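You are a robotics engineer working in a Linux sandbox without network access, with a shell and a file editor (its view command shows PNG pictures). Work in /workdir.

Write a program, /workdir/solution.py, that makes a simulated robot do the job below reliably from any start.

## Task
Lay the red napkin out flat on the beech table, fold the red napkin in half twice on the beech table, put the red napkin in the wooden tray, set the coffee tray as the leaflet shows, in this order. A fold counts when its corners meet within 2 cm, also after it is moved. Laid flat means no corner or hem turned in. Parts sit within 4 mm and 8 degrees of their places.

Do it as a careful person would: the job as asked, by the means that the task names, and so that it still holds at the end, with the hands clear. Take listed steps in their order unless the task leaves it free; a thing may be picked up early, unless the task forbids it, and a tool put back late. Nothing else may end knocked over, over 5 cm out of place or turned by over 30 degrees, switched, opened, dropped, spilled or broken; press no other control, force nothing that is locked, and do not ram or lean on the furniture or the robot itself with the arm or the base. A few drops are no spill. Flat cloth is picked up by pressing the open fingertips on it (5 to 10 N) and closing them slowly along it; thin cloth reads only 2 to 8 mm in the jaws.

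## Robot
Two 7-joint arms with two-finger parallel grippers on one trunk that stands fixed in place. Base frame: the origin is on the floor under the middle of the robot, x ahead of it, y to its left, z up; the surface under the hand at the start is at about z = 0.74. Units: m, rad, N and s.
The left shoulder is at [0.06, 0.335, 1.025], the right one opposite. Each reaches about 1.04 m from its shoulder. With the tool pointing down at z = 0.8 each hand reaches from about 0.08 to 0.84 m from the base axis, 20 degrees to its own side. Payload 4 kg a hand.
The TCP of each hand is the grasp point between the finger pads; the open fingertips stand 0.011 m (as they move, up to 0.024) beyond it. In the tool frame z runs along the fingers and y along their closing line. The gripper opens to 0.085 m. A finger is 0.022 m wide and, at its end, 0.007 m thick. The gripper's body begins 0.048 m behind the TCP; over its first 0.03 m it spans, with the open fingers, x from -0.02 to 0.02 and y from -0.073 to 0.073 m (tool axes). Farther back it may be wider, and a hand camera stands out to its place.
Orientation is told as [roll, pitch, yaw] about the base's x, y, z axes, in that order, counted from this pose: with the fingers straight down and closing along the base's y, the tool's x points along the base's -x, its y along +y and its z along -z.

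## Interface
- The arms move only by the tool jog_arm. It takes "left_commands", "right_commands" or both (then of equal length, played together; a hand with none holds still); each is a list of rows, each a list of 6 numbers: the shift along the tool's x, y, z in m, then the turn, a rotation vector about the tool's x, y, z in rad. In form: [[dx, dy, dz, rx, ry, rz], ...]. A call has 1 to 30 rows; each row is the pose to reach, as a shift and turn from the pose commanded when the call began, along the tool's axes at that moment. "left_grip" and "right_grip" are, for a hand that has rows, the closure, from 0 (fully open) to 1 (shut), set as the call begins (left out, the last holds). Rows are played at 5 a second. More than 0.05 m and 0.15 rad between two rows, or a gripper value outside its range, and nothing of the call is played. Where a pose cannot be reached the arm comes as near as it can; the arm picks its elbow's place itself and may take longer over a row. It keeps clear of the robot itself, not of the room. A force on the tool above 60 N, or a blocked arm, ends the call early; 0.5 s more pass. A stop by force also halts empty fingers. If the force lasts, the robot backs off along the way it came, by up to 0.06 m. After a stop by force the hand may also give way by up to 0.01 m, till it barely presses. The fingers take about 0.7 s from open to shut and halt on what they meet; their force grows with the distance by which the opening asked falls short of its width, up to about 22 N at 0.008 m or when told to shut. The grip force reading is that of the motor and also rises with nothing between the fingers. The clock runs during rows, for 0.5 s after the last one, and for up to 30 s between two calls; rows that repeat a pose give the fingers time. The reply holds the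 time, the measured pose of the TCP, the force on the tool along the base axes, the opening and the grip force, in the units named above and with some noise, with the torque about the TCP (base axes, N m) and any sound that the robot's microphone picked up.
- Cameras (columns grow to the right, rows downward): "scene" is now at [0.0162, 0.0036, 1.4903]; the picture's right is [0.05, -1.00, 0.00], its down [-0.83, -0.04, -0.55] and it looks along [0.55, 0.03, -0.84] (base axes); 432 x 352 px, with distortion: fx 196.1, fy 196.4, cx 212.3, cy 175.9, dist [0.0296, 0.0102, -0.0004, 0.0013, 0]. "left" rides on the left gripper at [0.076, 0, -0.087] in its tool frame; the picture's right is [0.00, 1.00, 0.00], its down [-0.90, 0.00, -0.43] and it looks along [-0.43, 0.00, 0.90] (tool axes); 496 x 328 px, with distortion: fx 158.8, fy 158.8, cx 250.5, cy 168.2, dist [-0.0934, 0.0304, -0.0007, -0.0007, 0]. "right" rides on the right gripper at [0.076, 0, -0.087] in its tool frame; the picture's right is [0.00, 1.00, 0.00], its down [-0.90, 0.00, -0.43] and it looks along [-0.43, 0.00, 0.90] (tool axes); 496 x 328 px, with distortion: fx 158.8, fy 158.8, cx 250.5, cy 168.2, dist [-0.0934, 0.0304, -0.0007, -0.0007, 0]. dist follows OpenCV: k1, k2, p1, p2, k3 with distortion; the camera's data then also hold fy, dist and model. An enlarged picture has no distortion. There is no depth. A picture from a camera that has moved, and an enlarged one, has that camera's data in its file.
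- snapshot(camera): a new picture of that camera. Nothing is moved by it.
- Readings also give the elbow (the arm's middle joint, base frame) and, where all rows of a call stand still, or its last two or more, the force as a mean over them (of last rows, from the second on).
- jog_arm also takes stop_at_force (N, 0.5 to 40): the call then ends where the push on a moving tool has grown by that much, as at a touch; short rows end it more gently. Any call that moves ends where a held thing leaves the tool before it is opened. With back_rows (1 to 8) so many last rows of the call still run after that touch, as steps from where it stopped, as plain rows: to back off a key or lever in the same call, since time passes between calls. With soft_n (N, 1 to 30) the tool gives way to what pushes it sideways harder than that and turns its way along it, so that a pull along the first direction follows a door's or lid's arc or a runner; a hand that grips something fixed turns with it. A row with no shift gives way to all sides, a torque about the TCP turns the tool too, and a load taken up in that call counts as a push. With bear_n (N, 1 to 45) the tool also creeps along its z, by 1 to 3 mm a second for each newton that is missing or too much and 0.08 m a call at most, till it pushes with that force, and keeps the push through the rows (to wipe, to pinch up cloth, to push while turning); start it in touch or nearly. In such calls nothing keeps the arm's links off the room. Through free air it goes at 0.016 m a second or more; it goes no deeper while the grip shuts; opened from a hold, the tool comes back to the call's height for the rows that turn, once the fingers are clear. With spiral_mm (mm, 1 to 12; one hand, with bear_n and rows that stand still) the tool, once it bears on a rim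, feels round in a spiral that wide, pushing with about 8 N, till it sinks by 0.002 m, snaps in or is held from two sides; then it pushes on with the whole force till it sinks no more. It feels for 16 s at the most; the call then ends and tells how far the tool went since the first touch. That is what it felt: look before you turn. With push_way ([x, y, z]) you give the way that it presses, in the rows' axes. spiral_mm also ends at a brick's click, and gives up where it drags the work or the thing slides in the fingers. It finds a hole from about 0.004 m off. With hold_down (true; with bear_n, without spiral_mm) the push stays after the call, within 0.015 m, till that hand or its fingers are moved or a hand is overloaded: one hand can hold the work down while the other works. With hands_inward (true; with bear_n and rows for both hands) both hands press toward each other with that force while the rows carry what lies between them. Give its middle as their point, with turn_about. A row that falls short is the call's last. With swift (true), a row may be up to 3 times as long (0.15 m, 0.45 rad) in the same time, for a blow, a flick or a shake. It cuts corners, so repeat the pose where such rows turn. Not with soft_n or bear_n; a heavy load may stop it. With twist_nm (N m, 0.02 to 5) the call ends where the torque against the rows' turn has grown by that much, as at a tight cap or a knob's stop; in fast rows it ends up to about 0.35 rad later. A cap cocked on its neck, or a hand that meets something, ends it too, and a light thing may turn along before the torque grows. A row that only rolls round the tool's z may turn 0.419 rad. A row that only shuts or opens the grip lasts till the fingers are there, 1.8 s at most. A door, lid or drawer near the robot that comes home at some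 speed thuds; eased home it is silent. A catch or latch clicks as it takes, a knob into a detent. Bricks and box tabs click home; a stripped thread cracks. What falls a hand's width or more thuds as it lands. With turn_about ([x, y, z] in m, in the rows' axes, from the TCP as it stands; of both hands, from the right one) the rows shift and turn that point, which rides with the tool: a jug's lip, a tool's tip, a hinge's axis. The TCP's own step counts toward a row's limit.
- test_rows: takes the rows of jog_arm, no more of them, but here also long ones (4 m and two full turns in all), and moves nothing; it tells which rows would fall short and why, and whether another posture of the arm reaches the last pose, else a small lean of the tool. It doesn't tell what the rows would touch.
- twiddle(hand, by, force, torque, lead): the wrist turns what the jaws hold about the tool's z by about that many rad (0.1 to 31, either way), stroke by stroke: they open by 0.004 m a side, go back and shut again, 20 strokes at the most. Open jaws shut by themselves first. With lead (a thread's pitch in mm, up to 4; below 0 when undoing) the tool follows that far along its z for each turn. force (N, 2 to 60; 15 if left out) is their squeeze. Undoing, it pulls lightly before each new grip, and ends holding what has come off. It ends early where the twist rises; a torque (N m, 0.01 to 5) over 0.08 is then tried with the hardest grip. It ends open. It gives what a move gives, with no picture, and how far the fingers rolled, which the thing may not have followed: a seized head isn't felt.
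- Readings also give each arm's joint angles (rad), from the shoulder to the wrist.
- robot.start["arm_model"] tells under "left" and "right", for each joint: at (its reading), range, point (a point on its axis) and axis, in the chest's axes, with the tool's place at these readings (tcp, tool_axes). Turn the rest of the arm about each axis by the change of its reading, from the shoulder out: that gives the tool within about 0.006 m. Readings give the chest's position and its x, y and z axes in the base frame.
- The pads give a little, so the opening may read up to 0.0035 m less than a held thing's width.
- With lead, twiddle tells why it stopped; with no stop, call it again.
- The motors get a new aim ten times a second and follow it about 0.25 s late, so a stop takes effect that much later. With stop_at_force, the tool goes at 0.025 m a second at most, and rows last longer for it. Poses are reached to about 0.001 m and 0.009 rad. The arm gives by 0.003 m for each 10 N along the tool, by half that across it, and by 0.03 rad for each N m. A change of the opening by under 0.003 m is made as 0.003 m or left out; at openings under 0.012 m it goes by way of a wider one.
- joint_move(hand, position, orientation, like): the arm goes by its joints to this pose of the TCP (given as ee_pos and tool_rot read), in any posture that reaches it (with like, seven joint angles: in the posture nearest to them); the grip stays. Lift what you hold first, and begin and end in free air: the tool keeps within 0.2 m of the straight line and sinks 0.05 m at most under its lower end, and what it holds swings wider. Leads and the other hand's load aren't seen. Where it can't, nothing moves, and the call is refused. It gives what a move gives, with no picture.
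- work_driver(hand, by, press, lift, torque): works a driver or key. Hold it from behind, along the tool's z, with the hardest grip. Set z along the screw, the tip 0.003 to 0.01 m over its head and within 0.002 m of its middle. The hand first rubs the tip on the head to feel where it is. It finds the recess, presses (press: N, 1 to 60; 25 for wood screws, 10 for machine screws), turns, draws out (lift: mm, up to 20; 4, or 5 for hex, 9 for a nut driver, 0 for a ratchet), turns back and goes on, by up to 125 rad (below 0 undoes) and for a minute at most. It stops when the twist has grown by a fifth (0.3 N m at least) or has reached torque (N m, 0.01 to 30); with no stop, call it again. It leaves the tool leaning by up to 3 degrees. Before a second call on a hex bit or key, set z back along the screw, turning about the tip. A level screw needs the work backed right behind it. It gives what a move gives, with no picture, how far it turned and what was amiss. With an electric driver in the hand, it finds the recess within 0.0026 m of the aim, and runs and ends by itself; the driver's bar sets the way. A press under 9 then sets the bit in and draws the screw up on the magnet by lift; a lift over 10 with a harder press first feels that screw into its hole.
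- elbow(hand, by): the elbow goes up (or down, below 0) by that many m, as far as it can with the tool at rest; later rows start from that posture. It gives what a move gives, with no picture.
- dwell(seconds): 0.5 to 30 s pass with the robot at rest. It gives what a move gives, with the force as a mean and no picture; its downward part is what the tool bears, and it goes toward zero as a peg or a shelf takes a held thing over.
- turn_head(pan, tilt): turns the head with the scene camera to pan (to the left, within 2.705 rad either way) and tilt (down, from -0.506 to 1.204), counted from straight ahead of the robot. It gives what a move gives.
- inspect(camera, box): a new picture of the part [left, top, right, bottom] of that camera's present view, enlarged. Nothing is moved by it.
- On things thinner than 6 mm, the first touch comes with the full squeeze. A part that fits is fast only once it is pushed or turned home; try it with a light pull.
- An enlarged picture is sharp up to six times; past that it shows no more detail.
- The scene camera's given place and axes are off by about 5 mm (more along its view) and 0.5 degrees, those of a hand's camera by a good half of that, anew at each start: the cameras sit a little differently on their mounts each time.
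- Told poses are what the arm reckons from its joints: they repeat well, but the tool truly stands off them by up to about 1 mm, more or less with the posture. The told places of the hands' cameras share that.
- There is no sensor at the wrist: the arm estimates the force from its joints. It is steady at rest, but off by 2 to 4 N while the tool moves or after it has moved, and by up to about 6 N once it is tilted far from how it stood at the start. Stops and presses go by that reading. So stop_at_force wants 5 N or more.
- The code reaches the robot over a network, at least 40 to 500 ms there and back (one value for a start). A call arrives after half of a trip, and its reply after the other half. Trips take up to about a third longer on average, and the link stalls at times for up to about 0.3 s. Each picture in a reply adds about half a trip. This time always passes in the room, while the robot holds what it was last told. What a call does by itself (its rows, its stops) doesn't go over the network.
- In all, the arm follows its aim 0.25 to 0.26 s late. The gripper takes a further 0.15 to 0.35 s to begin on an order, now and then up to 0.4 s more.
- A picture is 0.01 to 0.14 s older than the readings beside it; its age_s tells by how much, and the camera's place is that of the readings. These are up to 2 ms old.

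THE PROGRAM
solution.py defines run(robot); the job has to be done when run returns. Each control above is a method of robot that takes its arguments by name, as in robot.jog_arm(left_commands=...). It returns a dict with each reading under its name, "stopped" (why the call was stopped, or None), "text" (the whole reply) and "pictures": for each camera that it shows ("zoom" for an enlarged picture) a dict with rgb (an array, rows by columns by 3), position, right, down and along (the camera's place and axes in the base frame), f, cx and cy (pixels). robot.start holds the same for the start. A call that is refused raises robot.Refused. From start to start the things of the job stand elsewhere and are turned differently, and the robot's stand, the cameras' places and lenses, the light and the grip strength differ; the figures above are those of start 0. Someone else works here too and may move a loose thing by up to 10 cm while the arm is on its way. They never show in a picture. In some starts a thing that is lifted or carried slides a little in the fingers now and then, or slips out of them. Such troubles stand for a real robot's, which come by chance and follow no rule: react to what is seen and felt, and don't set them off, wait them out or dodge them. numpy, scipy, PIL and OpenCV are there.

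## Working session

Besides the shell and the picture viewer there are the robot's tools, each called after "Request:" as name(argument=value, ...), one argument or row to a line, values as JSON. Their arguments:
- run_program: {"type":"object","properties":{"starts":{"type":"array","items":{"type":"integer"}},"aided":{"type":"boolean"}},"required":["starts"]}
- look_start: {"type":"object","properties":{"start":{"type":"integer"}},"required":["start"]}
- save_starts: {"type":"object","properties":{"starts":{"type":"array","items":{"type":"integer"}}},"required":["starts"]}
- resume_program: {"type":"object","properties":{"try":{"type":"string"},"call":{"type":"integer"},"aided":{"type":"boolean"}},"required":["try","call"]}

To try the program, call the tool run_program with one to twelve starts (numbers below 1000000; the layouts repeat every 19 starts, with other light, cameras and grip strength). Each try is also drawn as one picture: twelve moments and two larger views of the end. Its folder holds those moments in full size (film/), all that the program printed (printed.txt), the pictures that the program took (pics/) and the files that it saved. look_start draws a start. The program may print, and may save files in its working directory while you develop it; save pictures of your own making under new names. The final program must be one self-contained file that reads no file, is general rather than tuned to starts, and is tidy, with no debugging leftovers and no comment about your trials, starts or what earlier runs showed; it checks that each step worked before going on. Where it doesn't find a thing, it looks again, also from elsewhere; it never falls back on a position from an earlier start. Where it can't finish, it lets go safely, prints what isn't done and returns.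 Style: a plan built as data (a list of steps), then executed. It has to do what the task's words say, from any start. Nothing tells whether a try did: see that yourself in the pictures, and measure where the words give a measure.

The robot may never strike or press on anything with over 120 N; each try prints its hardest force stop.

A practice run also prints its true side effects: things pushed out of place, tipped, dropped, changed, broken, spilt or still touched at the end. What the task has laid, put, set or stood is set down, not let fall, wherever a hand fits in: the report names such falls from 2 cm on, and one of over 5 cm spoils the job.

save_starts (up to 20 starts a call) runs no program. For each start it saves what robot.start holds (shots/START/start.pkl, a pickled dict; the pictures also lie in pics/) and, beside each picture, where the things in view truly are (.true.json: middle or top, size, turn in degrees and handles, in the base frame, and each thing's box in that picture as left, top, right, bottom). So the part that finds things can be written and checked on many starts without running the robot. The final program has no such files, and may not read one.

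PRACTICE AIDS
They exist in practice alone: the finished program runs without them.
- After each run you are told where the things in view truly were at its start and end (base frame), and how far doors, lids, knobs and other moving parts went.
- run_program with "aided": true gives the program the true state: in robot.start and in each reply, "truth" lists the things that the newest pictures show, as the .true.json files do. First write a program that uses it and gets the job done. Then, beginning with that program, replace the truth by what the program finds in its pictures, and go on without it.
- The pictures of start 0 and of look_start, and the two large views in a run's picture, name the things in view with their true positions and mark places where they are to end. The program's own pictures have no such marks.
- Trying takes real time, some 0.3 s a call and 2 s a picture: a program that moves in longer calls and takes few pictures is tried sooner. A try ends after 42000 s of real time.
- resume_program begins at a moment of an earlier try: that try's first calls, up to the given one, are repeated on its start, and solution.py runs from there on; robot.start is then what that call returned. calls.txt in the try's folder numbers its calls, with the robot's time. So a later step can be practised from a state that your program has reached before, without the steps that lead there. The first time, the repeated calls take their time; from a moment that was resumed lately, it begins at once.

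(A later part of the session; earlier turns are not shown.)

```bash
cd /workdir; ls; wc -l src/*.py dev/*.py; ls runs | tail -20
```

```text
__pycache__
dev
pics
runs
shots
solution.py
src
src_v1
start0
   344 src/10_core.py
   127 src/20_room.py
   160 src/30_clothvis.py
   116 src/35_job.py
   144 src/40_handling.py
   238 src/42_flatten.py
   137 src/45_fold.py
   234 src/50_partvis.py
   334 src/55_coffee.py
    81 dev/base.py
    42 dev/cal.py
    25 dev/cyc.py
    14 dev/draw.py
   120 dev/e2.py
    10 dev/e3.py
    45 dev/e4.py
    88 dev/e5.py
    80 dev/e6.py
    73 dev/e7.py
    78 dev/e8body.py
    10 dev/ec.py
    40 dev/fg.py
    24 dev/ik.py
     8 dev/k.py
    31 dev/k2.py
     4 dev/m.py
    68 dev/mock.py
    13 dev/mont.py
    38 dev/n1.py
    13 dev/near.py
    24 dev/puck.py
    32 dev/rg.py
    21 dev/t.py
    24 dev/tg.py
    15 dev/tops.py
    11 dev/tp.py
    12 dev/tp2.py
     8 dev/tp3.py
    28 dev/vis.py
    61 dev/wrap.py
    51 dev/wrapc.py
    53 dev/x0.py
     4 dev/x1.py
    18 dev/zs.py
  3101 total
015_start95
015_start97
015_start98
015_start99
016_start19
016_start21
016_start22
016_start23
016_start25
016_start26
016_start28
016_start30
016_start31
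016_start33
016_start34
016_start37
017_start33
018_start33
019_start33
020_start33
```

View /tmp/m0.png

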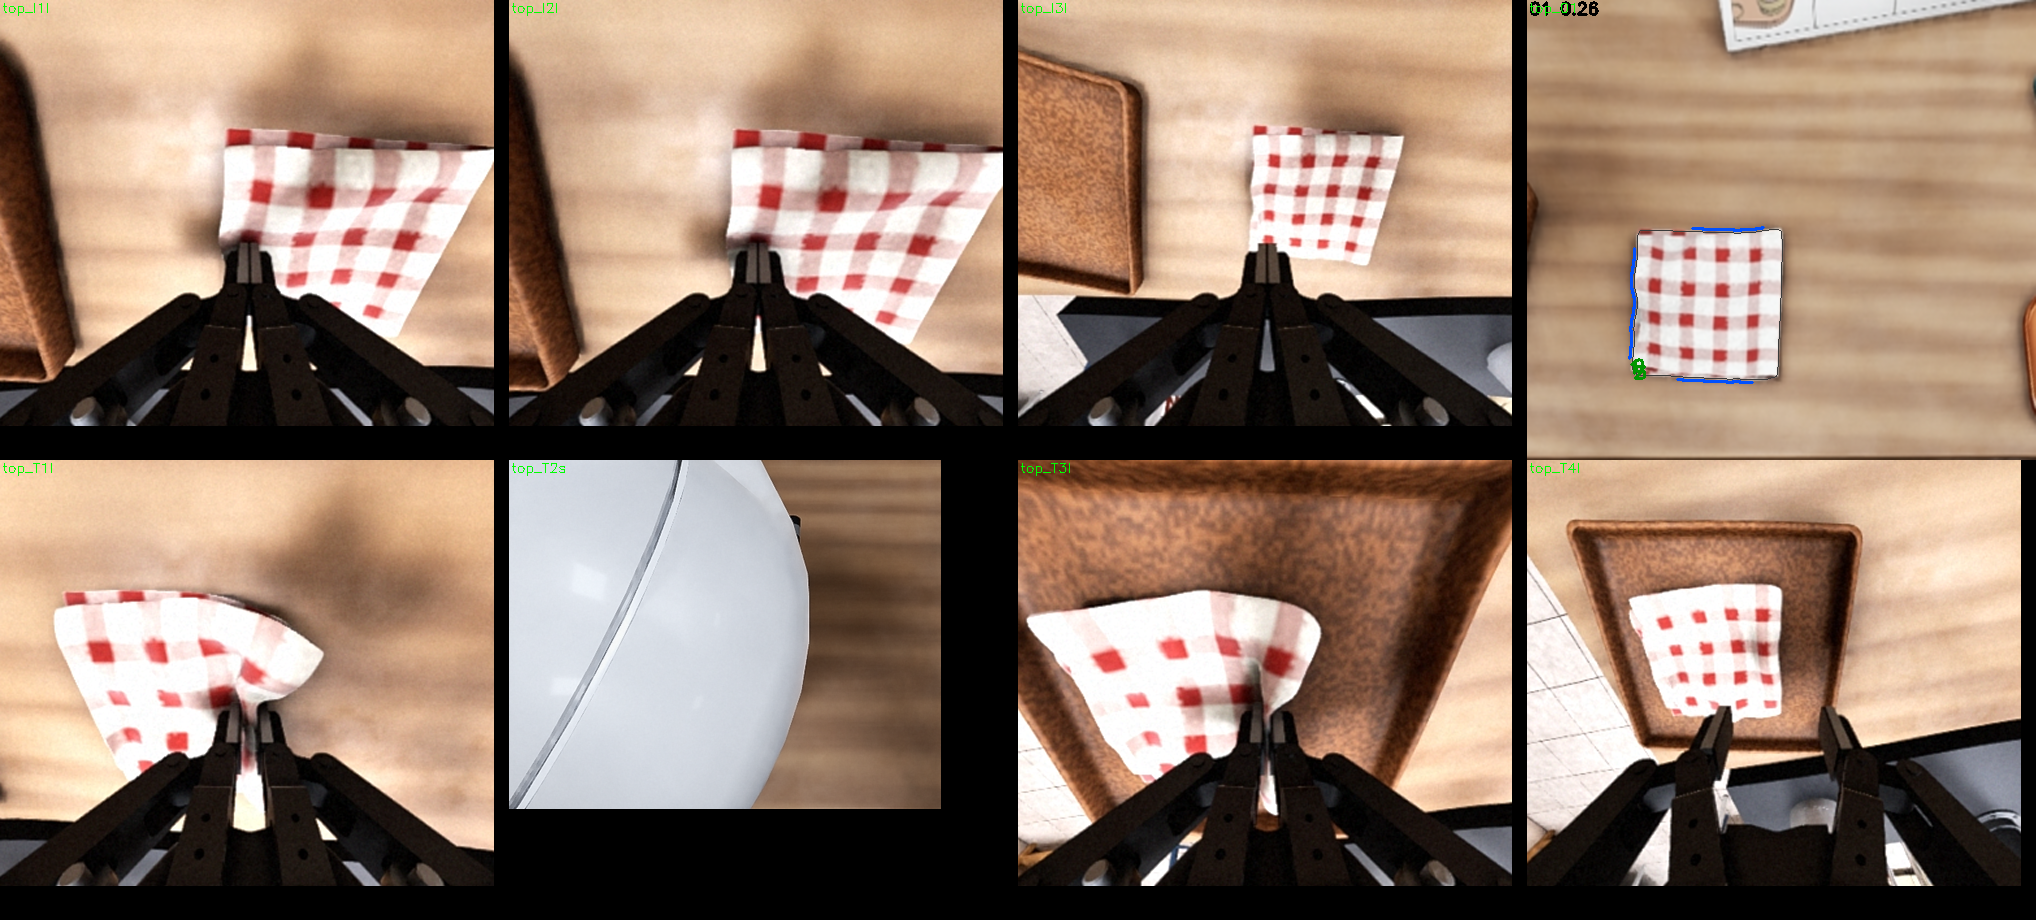

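```bash
cd /workdir; cat src/10_core.py src/20_room.py
```

```text
"""Flatten, fold and put away the napkin, then set the coffee tray as its leaflet shows."""
import copy
import itertools
import re

import cv2
import numpy as np
from scipy import ndimage
from scipy.optimize import least_squares
from scipy.spatial.transform import Rotation

HANDS = ("left", "right")
SIDE = {"left": 1.0, "right": -1.0}
TABLE_Z = 0.74
FULL_GAP = 0.085
WRIST_BACK = 0.31        # from the TCP to the wrist's bend
WRIST_NEAREST = 0.262    # the elbow folds no further than this wrist-to-shoulder distance
WRIST_FARTHEST = 0.69
POSTURE = {"left": [-0.04, 0.6, -0.75, 1.34, 0.4, 1.36, 2.44],
           "right": [-0.34, 0.58, -1.0, 1.48, 0.49, 1.35, 2.44]}
FINGERS_DOWN = np.diag([-1.0, 1.0, -1.0])
# An open finger's end and its inner edge as the hand's camera sees them: from, to, and the way off the finger.
FINGER_EDGES = [((0.011, 0.0437, 0.008), (0.011, 0.0477, 0.008), (0, 0, 1)),
                ((-0.011, 0.0427, -0.014), (-0.011, 0.0427, 0.004), (0, -1, 0))]


class StepFailed(Exception):
    """A step that could not be brought off."""


# ---------------------------------------------------------------- geometry

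def unit(angle):
    return np.array([np.cos(angle), np.sin(angle)])


def heading(v):
    return float(np.arctan2(v[1], v[0]))


def length(v):
    return np.linalg.norm(v, axis=-1)


def direction(v):
    return np.asarray(v, float) / length(v)


def turned(v, angle):
    c, s = np.cos(angle), np.sin(angle)
    return np.asarray(v, float) @ np.array([[c, s], [-s, c]])


def wrap(angle, period=2 * np.pi):
    return (angle + period / 2) % period - period / 2


def at_height(xy, z):
    xy = np.asarray(xy, float)
    return np.concatenate([xy, np.broadcast_to(z, xy.shape[:-1])[..., None]], axis=-1)


def pose(xy, z, yaw, pitch=0.0, roll=0.0):
    """A tool pose. The yaw is not wrapped: it also tells which way the wrist is wound."""
    return np.array([xy[0], xy[1], z, roll, pitch, yaw], float)


def axes_of(tool):
    """The tool's x, y and z axes, as a matrix's columns."""
    (cr, cp, cy), (sr, sp, sy) = np.cos(tool[3:]).tolist(), np.sin(tool[3:]).tolist()
    return np.array([[-cy * cp, cy * sp * sr - sy * cr, -cy * sp * cr - sy * sr],
                     [-sy * cp, sy * sp * sr + cy * cr, cy * sr - sy * sp * cr],
                     [sp, cp * sr, -cp * cr]])


def pose_from(position, axes, near_yaw):
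    angles = Rotation.from_matrix(axes @ FINGERS_DOWN).as_euler("xyz")
    return np.array([*position, *angles[:2], near_yaw + wrap(angles[2] - near_yaw)])


def shifted(tool, dz=0.0, xy=(0.0, 0.0)):
    return tool + np.array([xy[0], xy[1], dz, 0, 0, 0])


def fingertip(gap):
    """How far the fingertips stand beyond the TCP at this opening."""
    return float(np.interp(gap, [0, 0.03, 0.05, 0.07, FULL_GAP], [0.0245, 0.0235, 0.0215, 0.0165, 0.011]))


def wrist_of(tool):
    return tool[:3] - WRIST_BACK * axes_of(tool)[:, 2]


def wrist_reach(hand, tool):
    """Distance from the shoulder to the wrist."""
    return float(length(wrist_of(tool) - [0.06, 0.335 * SIDE[hand], 1.025]))


def middle_yaw(hand, xy):
    """The tool's yaw that leaves the last joint most room, with the wrist over this place."""
    bearing = np.arctan2(SIDE[hand] * xy[1] - 0.335, xy[0] - 0.06)
    return SIDE[hand] * (2.75 + max(1.1 * bearing, -0.9))


def yaw_allowed(hand, tool):
    """Whether the last joint stays clear of its ends."""
    return abs(tool[5] - middle_yaw(hand, wrist_of(tool))) < 2.45 + 0.5 * abs(tool[3])


def beyond_reach(hand, tool):
    reach = wrist_reach(hand, tool)
    return max(WRIST_NEAREST - reach, reach - WRIST_FARTHEST, 0.0)


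def leaned_into_reach(hand, tool):
    """The pose, pitched about the jaws' closing line as little as the arm's reach asks for."""
    if not beyond_reach(hand, tool):
        return tool.copy()
    options = [tool + np.array([0, 0, 0, 0, lean, 0]) for lean in sorted(np.linspace(-0.3, 0.3, 21), key=abs)]
    return min(options, key=lambda option: beyond_reach(hand, option))


def lattice(moves, reach):
    """All sums of the moves, each taken from -reach to reach times."""
    counts = np.indices([2 * reach + 1] * len(moves)).reshape(len(moves), -1).T - reach
    return counts @ moves


# ---------------------------------------------------------------- pictures

class Picture:
    """A camera picture and its projection."""

    def __init__(self, data):
        self.rgb = data["rgb"]
        self.position = np.array(data["position"], float)
        self.axes = np.array([data["right"], data["down"], data["along"]], float)
        self.focal = np.array([data["f"], data.get("fy", data["f"])], float)
        self.centre = np.array([data["cx"], data["cy"]], float)
        self.dist = data.get("dist")

    def corrected(self, error):
        """The picture with its camera shifted and turned by this much, along the camera's own axes."""
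        picture = copy.copy(self)
        picture.position = self.position + error[:3] @ self.axes
        picture.axes = Rotation.from_rotvec(error[3:]).as_matrix().T @ self.axes
        return picture

    def project(self, points):
        local = (np.asarray(points, float) - self.position) @ self.axes.T
        depth = np.maximum(local[..., 2], 1e-3)
        x, y = local[..., 0] / depth, local[..., 1] / depth
        if self.dist is not None:
            k1, k2, p1, p2, k3 = self.dist
            r = x * x + y * y
            gain = 1 + r * (k1 + r * (k2 + r * k3))
            x, y = (x * gain + 2 * p1 * x * y + p2 * (r + 2 * x * x),
                    y * gain + p1 * (r + 2 * y * y) + 2 * p2 * x * y)
        return np.stack([x, y], axis=-1) * self.focal + self.centre

    def holds(self, pixels):
        rows, columns = self.rgb.shape[:2]
        return np.all((pixels >= 0) & (pixels <= [columns - 1, rows - 1]), axis=-1)


def sample(image, pixels):
    """The image, interpolated at an array of (column, row) places."""
    flat = np.asarray(pixels, np.float32).reshape(-1, 2)
    grid = np.concatenate([flat, np.zeros((-len(flat) % 1024, 2), np.float32)]).reshape(-1, 1024, 2)
    values = cv2.remap(image, grid, None, cv2.INTER_LINEAR, borderMode=cv2.BORDER_REPLICATE)
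    return values.reshape(-1, *image.shape[2:])[:len(flat)].reshape(np.shape(pixels)[:-1] + image.shape[2:])


class TopView:
    """A picture redrawn as a map of a level plane: x runs up it and y to its left."""

    def __init__(self, picture, low, high, step=0.001, z=TABLE_Z + 0.002):
        self.high, self.step = np.array(high, float), step
        rows, columns = np.round((self.high - low) / step).astype(int)
        self.xy = self.place(np.stack(np.meshgrid(np.arange(columns), np.arange(rows)), axis=-1))
        pixels = picture.project(at_height(self.xy, z))
        self.seen = picture.holds(pixels)
        self.rgb = cv2.GaussianBlur(sample(picture.rgb, pixels).astype(np.float32), (0, 0), 0.7) + 4
        self.red = np.log(self.rgb[..., 0] / self.rgb[..., 1])
        self.yellow = np.log(self.rgb[..., 1] / self.rgb[..., 2])

    def place(self, pixels):
        return self.high - np.asarray(pixels, float)[..., ::-1] * self.step

    def pixel(self, xy):
        return ((self.high - xy) / self.step)[..., ::-1]

    def at(self, image, xy):
        return sample(image.astype(np.float32), self.pixel(xy))


def correlation(a, b):
    a, b = np.ravel(a) - np.mean(a), np.ravel(b) - np.mean(b)
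    return float(a @ b / (length(a) * length(b) + 1e-9))


# ---------------------------------------------------------------- the robot

class Rig:
    """The arms and cameras, worked by absolute poses in the base frame."""

    def __init__(self, robot):
        self.robot = robot
        self.reply = robot.start
        self.aim = {hand: pose((0, 0), 0, 0) for hand in HANDS}
        self.resync()
        self.lens = {}
        self.camera_error = {name: np.zeros(6) for name in (*HANDS, "scene")}

    def resync(self):
        for hand in HANDS:
            angles = self.reply[hand + "_joint angles"]
            bearing = np.arctan2(SIDE[hand] * self.reply[hand + "_ee_pos"][1] - 0.335,
                                 self.reply[hand + "_ee_pos"][0] - 0.06)
            self.aim[hand][5] = SIDE[hand] * (2.9 + 1.1 * bearing - angles[6])
            self.aim[hand] = self.measured(hand)

    def measured(self, hand):
        tool = np.array(list(self.reply[hand + "_ee_pos"]) + list(self.reply[hand + "_tool_rot"]), float)
        tool[5] = self.aim[hand][5] + wrap(tool[5] - self.aim[hand][5])
        return tool

    def gap(self, hand):
        return self.reply[hand + "_finger_gap"]

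    def force(self, hand):
        return np.array(self.reply[hand + "_contact_force"])

    def move(self, paths, gaps=None, speed=0.22, spin=0.7, rest=0, go_on=False, **options):
        """Lead each hand through its waypoints, in step with the other. Tells whether all rows ran.

        With go_on, the move is carried on if a held thing leaves a hand on the way.
        """
        paths = {hand: np.atleast_2d(path) for hand, path in paths.items()}
        rows = {hand: [self.aim[hand]] for hand in paths}
        for leg in range(len(next(iter(paths.values())))):
            steps = {hand: paths[hand][leg] - rows[hand][-1] for hand in paths}
            seconds = max(max(length(d[:3]) / speed, length(d[3:]) / spin) for d in steps.values())
            count = max(1, int(np.ceil(5 * seconds - 1e-6)))
            for hand in paths:
                rows[hand] += [rows[hand][-1] + steps[hand] * (i + 1) / count for i in range(count)]
        rows = {hand: np.array(r[1:] + r[-1:] * rest) for hand, r in rows.items()}
        if speed > 0.24 or spin > 0.72:
            options["swift"] = True
        while len(next(iter(rows.values()))):
            count = min(self._rows_that_fit(hand, r) for hand, r in rows.items())
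            if not self._play({hand: r[:count] for hand, r in rows.items()}, gaps or {}, options):
                lost = re.search(r"row (\d+).*left the tool", self.reply["stopped"] or "")
                if not (lost and go_on):
                    return False
                left_over = {hand: r[min(int(lost[1]), len(r) - 1):] for hand, r in rows.items()}
                return self.move(left_over, None, speed, spin, go_on=True, **options)
            rows, gaps = {hand: r[count:] for hand, r in rows.items()}, None
        return True

    def _rows_that_fit(self, hand, rows):
        too_far = np.flatnonzero(length(rows[:30, 3:] - self.aim[hand][3:]) > 3.0)
        return too_far[0] if len(too_far) else min(30, len(rows))

    def _play(self, rows, gaps, options):
        call = dict(options)
        for hand, tools in rows.items():
            origin, frame = self.aim[hand][:3], axes_of(self.aim[hand])
            call[hand + "_commands"] = [
                [*map(float, (tool[:3] - origin) @ frame),
                 *map(float, Rotation.from_matrix(frame.T @ axes_of(tool)).as_rotvec())] for tool in tools]
            if hand in gaps:
                call[hand + "_grip"] = float(np.clip(1 - gaps[hand] / FULL_GAP, 0, 1))
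        self.reply = self.robot.jog_arm(**call)
        cut_short = bool(self.reply["stopped"]) or "out of reach" in self.reply["text"]
        for hand, tools in rows.items():
            self.aim[hand] = tools[-1].copy()
            off = self.measured(hand) - self.aim[hand]
            if cut_short or "bear_n" in options or length(off[:3]) > 0.004 or length(off[3:]) > 0.03:
                self.aim[hand] = self.measured(hand)
        return not cut_short

    def dash(self, paths, gaps=None):
        """A quick move of empty hands through free air."""
        return self.move(paths, gaps, speed=0.5, spin=2.0, rest=1, go_on=True)

    def stay(self, hands, gap=None, rows=1, **options):
        """Stand still, to work the fingers or to press."""
        gaps = None if gap is None else dict.fromkeys(hands, gap)
        return self.move({hand: self.aim[hand] for hand in hands}, gaps, rest=rows - 1, **options)

    def wound_up(self, hand):
        """Whether the arm has strayed into a posture that leaves its joints little room."""
        angles = self.reply[hand + "_joint angles"]
        return angles[1] < 0 or angles[5] < 0 or np.abs(angles)[[0, 2, 4]].max() > 2.2

    def repose(self, hand, tool):
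        """Go by the joints into the arm's usual posture."""
        self.reply = self.robot.joint_move(hand=hand, position=[float(v) for v in tool[:3]],
                                           orientation=[float(wrap(v)) for v in tool[3:]], like=POSTURE[hand])
        self.resync()

    def snapshot(self, camera):
        picture = Picture(self.robot.snapshot(camera=camera)["pictures"][camera]).corrected(self.camera_error[camera])
        self.lens[camera] = picture, self._mount(camera)
        return picture

    def _mount(self, camera):
        tool = self.measured(camera) if camera in HANDS else np.zeros(6)
        return tool[:3], axes_of(tool)

    def enlarge(self, camera, points):
        """An enlarged picture that holds these points."""
        if camera not in self.lens:
            self.snapshot(camera)
        lens, (origin_then, axes_then) = self.lens[camera]
        origin, axes = self._mount(camera)
        pixels = lens.project(origin_then + (points - origin) @ axes @ axes_then.T)
        size = np.array(lens.rgb.shape[1::-1])
        low = np.clip(np.floor(pixels.min(axis=0)) - 2, 0, size - 20)
        high = np.clip(np.ceil(pixels.max(axis=0)) + 2, low + 20, size)
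        reply = self.robot.inspect(camera=camera, box=[int(v) for v in (*low, *high)])
        return Picture(reply["pictures"]["zoom"]).corrected(self.camera_error[camera])

    def gauge_by_fingers(self, hand):
        """Learn how a hand's camera sits on its mount from where it shows the open fingers' edges."""
        picture, tool = self.snapshot(hand), self.measured(hand)
        red = np.log(cv2.GaussianBlur(picture.rgb[..., 0].astype(np.float32), (0, 0), 0.6) + 40)
        edges = [(np.linspace(first, last, 6) * (1, side, 1), 0.0008 * np.array(outward) * (1, side, 1))
                 for first, last, outward in FINGER_EDGES for side in (1, -1)]
        inner, outer = (tool[:3] + np.concatenate([points + sense * outward for points, outward in edges]) @ axes_of(tool).T
                        for sense in (-1, 1))
        error = np.zeros(3)
        for step, reach in ((0.001, 12), (0.00025, 4)):
            errors = error + lattice(np.eye(3) * step, reach)
            dark, light = (sample(red, picture.project(points - (errors @ picture.axes)[:, None]))
                           for points in (inner, outer))
            scores = np.sqrt(np.maximum(light - dark, 0)).mean(axis=1)
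            error = errors[np.argmax(scores)]
        if scores.max() > 0.5 and length(error[:2]) < 0.008:
            self.camera_error[hand][:3] += error

    def level_head(self):
        self.reply = self.robot.turn_head(pan=0.0, tilt=1.0)


# ---------------------------------------------------------------- seeing the table

class Box:
    """A rectangle on the table. Its yaw is the heading of its first side."""

    def __init__(self, centre, yaw, size):
        self.centre, self.yaw, self.size = np.array(centre, float), float(yaw), np.array(size, float)

    def place(self, local):
        return self.centre + turned(local, self.yaw)

    def local(self, xy):
        return turned(xy - self.centre, -self.yaw)

    def corners(self):
        return self.place(self.size / 2 * [(1, 1), (-1, 1), (-1, -1), (1, -1)])

    def outside_by(self, xy):
        return np.max(np.abs(self.local(xy)) - self.size / 2, axis=-1)


def best_box(view, feature, size, yaws, front_only=False):
    """The rectangle of this size in which the feature most exceeds that of its surround, and by how much."""
    reach = int((length(size) / 2 + 0.03) / view.step)
    offsets = -np.moveaxis(np.mgrid[-reach:reach + 1, -reach:reach + 1], 0, -1) * view.step
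    found = []
    for yaw in yaws:
        shape = Box((0, 0), yaw, size)
        outside = shape.outside_by(offsets)
        inner = np.clip(0.5 - outside / view.step, 0, 1) * (1 + 2 * (outside > -0.02))
        outer = np.clip(0.5 + outside / view.step, 0, 1) * (outside < 0.02)
        if front_only:
            outer *= shape.local(offsets)[..., 1] < 0
        kernel = inner / inner.sum() - outer / outer.sum()
        response = cv2.filter2D(feature.astype(np.float32), -1, kernel.astype(np.float32),
                                borderType=cv2.BORDER_CONSTANT)
        _, score, _, pixel = cv2.minMaxLoc(response)
        found.append((score, Box(view.place(pixel), yaw, size)))
    return max(found, key=lambda option: option[0])


def first_fall(places, profile, by):
    """The first of the places at which the profile has dropped by so much within three steps."""
    return float(places[3 + np.argmax(np.append(profile[:-4] - profile[3:-1], np.inf) > by)])


def tones(view, wood):
    """How much redder, yellower and lighter than the bare wood each place is."""
    return [channel - np.median(channel[wood & view.seen])
            for channel in (view.red, view.yellow, np.log(view.rgb[..., 1]))]


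# For each thing: the size and the height of its outline, and its colour as a function of the tones.
OUTLINES = {
    "crockery tray": ((0.27, 0.19), 0.006, lambda red, yellow, light: (-red - 0.2) / 0.15 * (light < 0.3)),
    "wooden tray": ((0.245, 0.245), 0.018,
                    lambda red, yellow, light: (red - 0.3 * np.clip(light, -0.5, 0.5) - 0.04) / 0.2 * (yellow > -0.05)),
    "leaflet": ((0.42, 0.02), 0.005, lambda red, yellow, light: (-yellow - 0.08) / 0.1 * np.clip(light / 0.2, 0, 1)),
    "coffee tray": ((0.25, 0.15), 0.007,
                    lambda red, yellow, light: np.maximum((yellow - 0.03) / 0.2, (light - 0.3) / 0.15)),
}


class Room:
    """Where the table's edges, the three trays and the leaflet are."""

    def __init__(self, picture):
        low, high = (0.1, -0.8), (0.9, 0.72)
        view = TopView(picture, low, high, 0.004, TABLE_Z)
        x, y = view.xy[..., 0], view.xy[..., 1]
        middle = (x > 0.28) & (x < 0.62) & (np.abs(y) < 0.55)
        _, yellow, light = tones(view, middle)
        near, aside = x[:, 0] < 0.33, y[0] > 0.4
        self.front = first_fall(x[near, 0], np.median(light[near][:, np.abs(y[0]) < 0.5], axis=1), 0.22) + 0.006
        tint = np.median(yellow[(x[:, 0] > 0.4) & (x[:, 0] < 0.9)][:, aside], axis=0)
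        self.left = first_fall(y[0, aside][::-1], tint[::-1], 0.12) - 0.004
        self.things = {}
        for name, (_, height, _) in OUTLINES.items():
            view = TopView(picture, low, high, 0.004, TABLE_Z + height)
            if not self._find(name, view, middle, np.radians(np.arange(-134, -45, 2))):
                raise StepFailed(f"the {name} is not to be seen")

    def _find(self, name, view, wood, yaws):
        size, _, colour = OUTLINES[name]
        free = view.seen & self.on_table(view.xy, -0.02) & (self.clearance(view.xy, but=name) > -0.005)
        if name == "leaflet":
            free &= (view.xy[..., 0] > self.front + 0.2) & (np.abs(view.xy[..., 1]) < 0.5)
        elif "leaflet" in self.things:
            free &= view.xy[..., 0] < self.back(view.xy[..., 1])
        feature = np.clip(colour(*tones(view, wood)), 0, 1) * free
        score, box = best_box(view, feature, np.array(size), yaws, front_only=name == "leaflet")
        if score > 0.25:
            self.things[name] = Box(box.place((0, 0.09)), box.yaw, (0.42, 0.2)) if name == "leaflet" else box
        return score > 0.25

    def find_again(self, name, picture):
        """Bring a tray's place up to date from a nearer picture. Tells whether it shows there."""
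        box = self.things[name]
        view = TopView(picture, box.centre - 0.3, box.centre + 0.3, 0.0025, TABLE_Z + OUTLINES[name][1])
        wood = self.on_table(view.xy) & (self.clearance(view.xy) > 0.01)
        return self._find(name, view, wood, box.yaw + np.radians(np.arange(-30, 31, 1.5)))

    def shift(self, offset):
        self.front, self.left = self.front + offset[0], self.left + offset[1]
        for box in self.things.values():
            box.centre += offset

    def on_table(self, xy, margin=0.0):
        return (xy[..., 0] > self.front + margin) & (xy[..., 1] < self.left - margin)

    def clearance(self, xy, but=None):
        """How far these points are from the trays and the leaflet."""
        return np.min([np.ones(np.shape(xy)[:-1])]
                      + [box.outside_by(xy) for name, box in self.things.items() if name != but], axis=0)

    def free_sides(self):
        """The least and the greatest y of the free strip between the trays."""
        return (max(self.things[name].corners()[:, 1].max() for name in ("coffee tray", "crockery tray")),
                self.things["wooden tray"].corners()[:, 1].min())

    def back(self, y):
        """The x of the leaflet's foot line at this y."""
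        leaflet = self.things["leaflet"]
        foot = leaflet.place((0, -0.1))
        return foot[0] + (y - foot[1]) / np.tan(leaflet.yaw)
```

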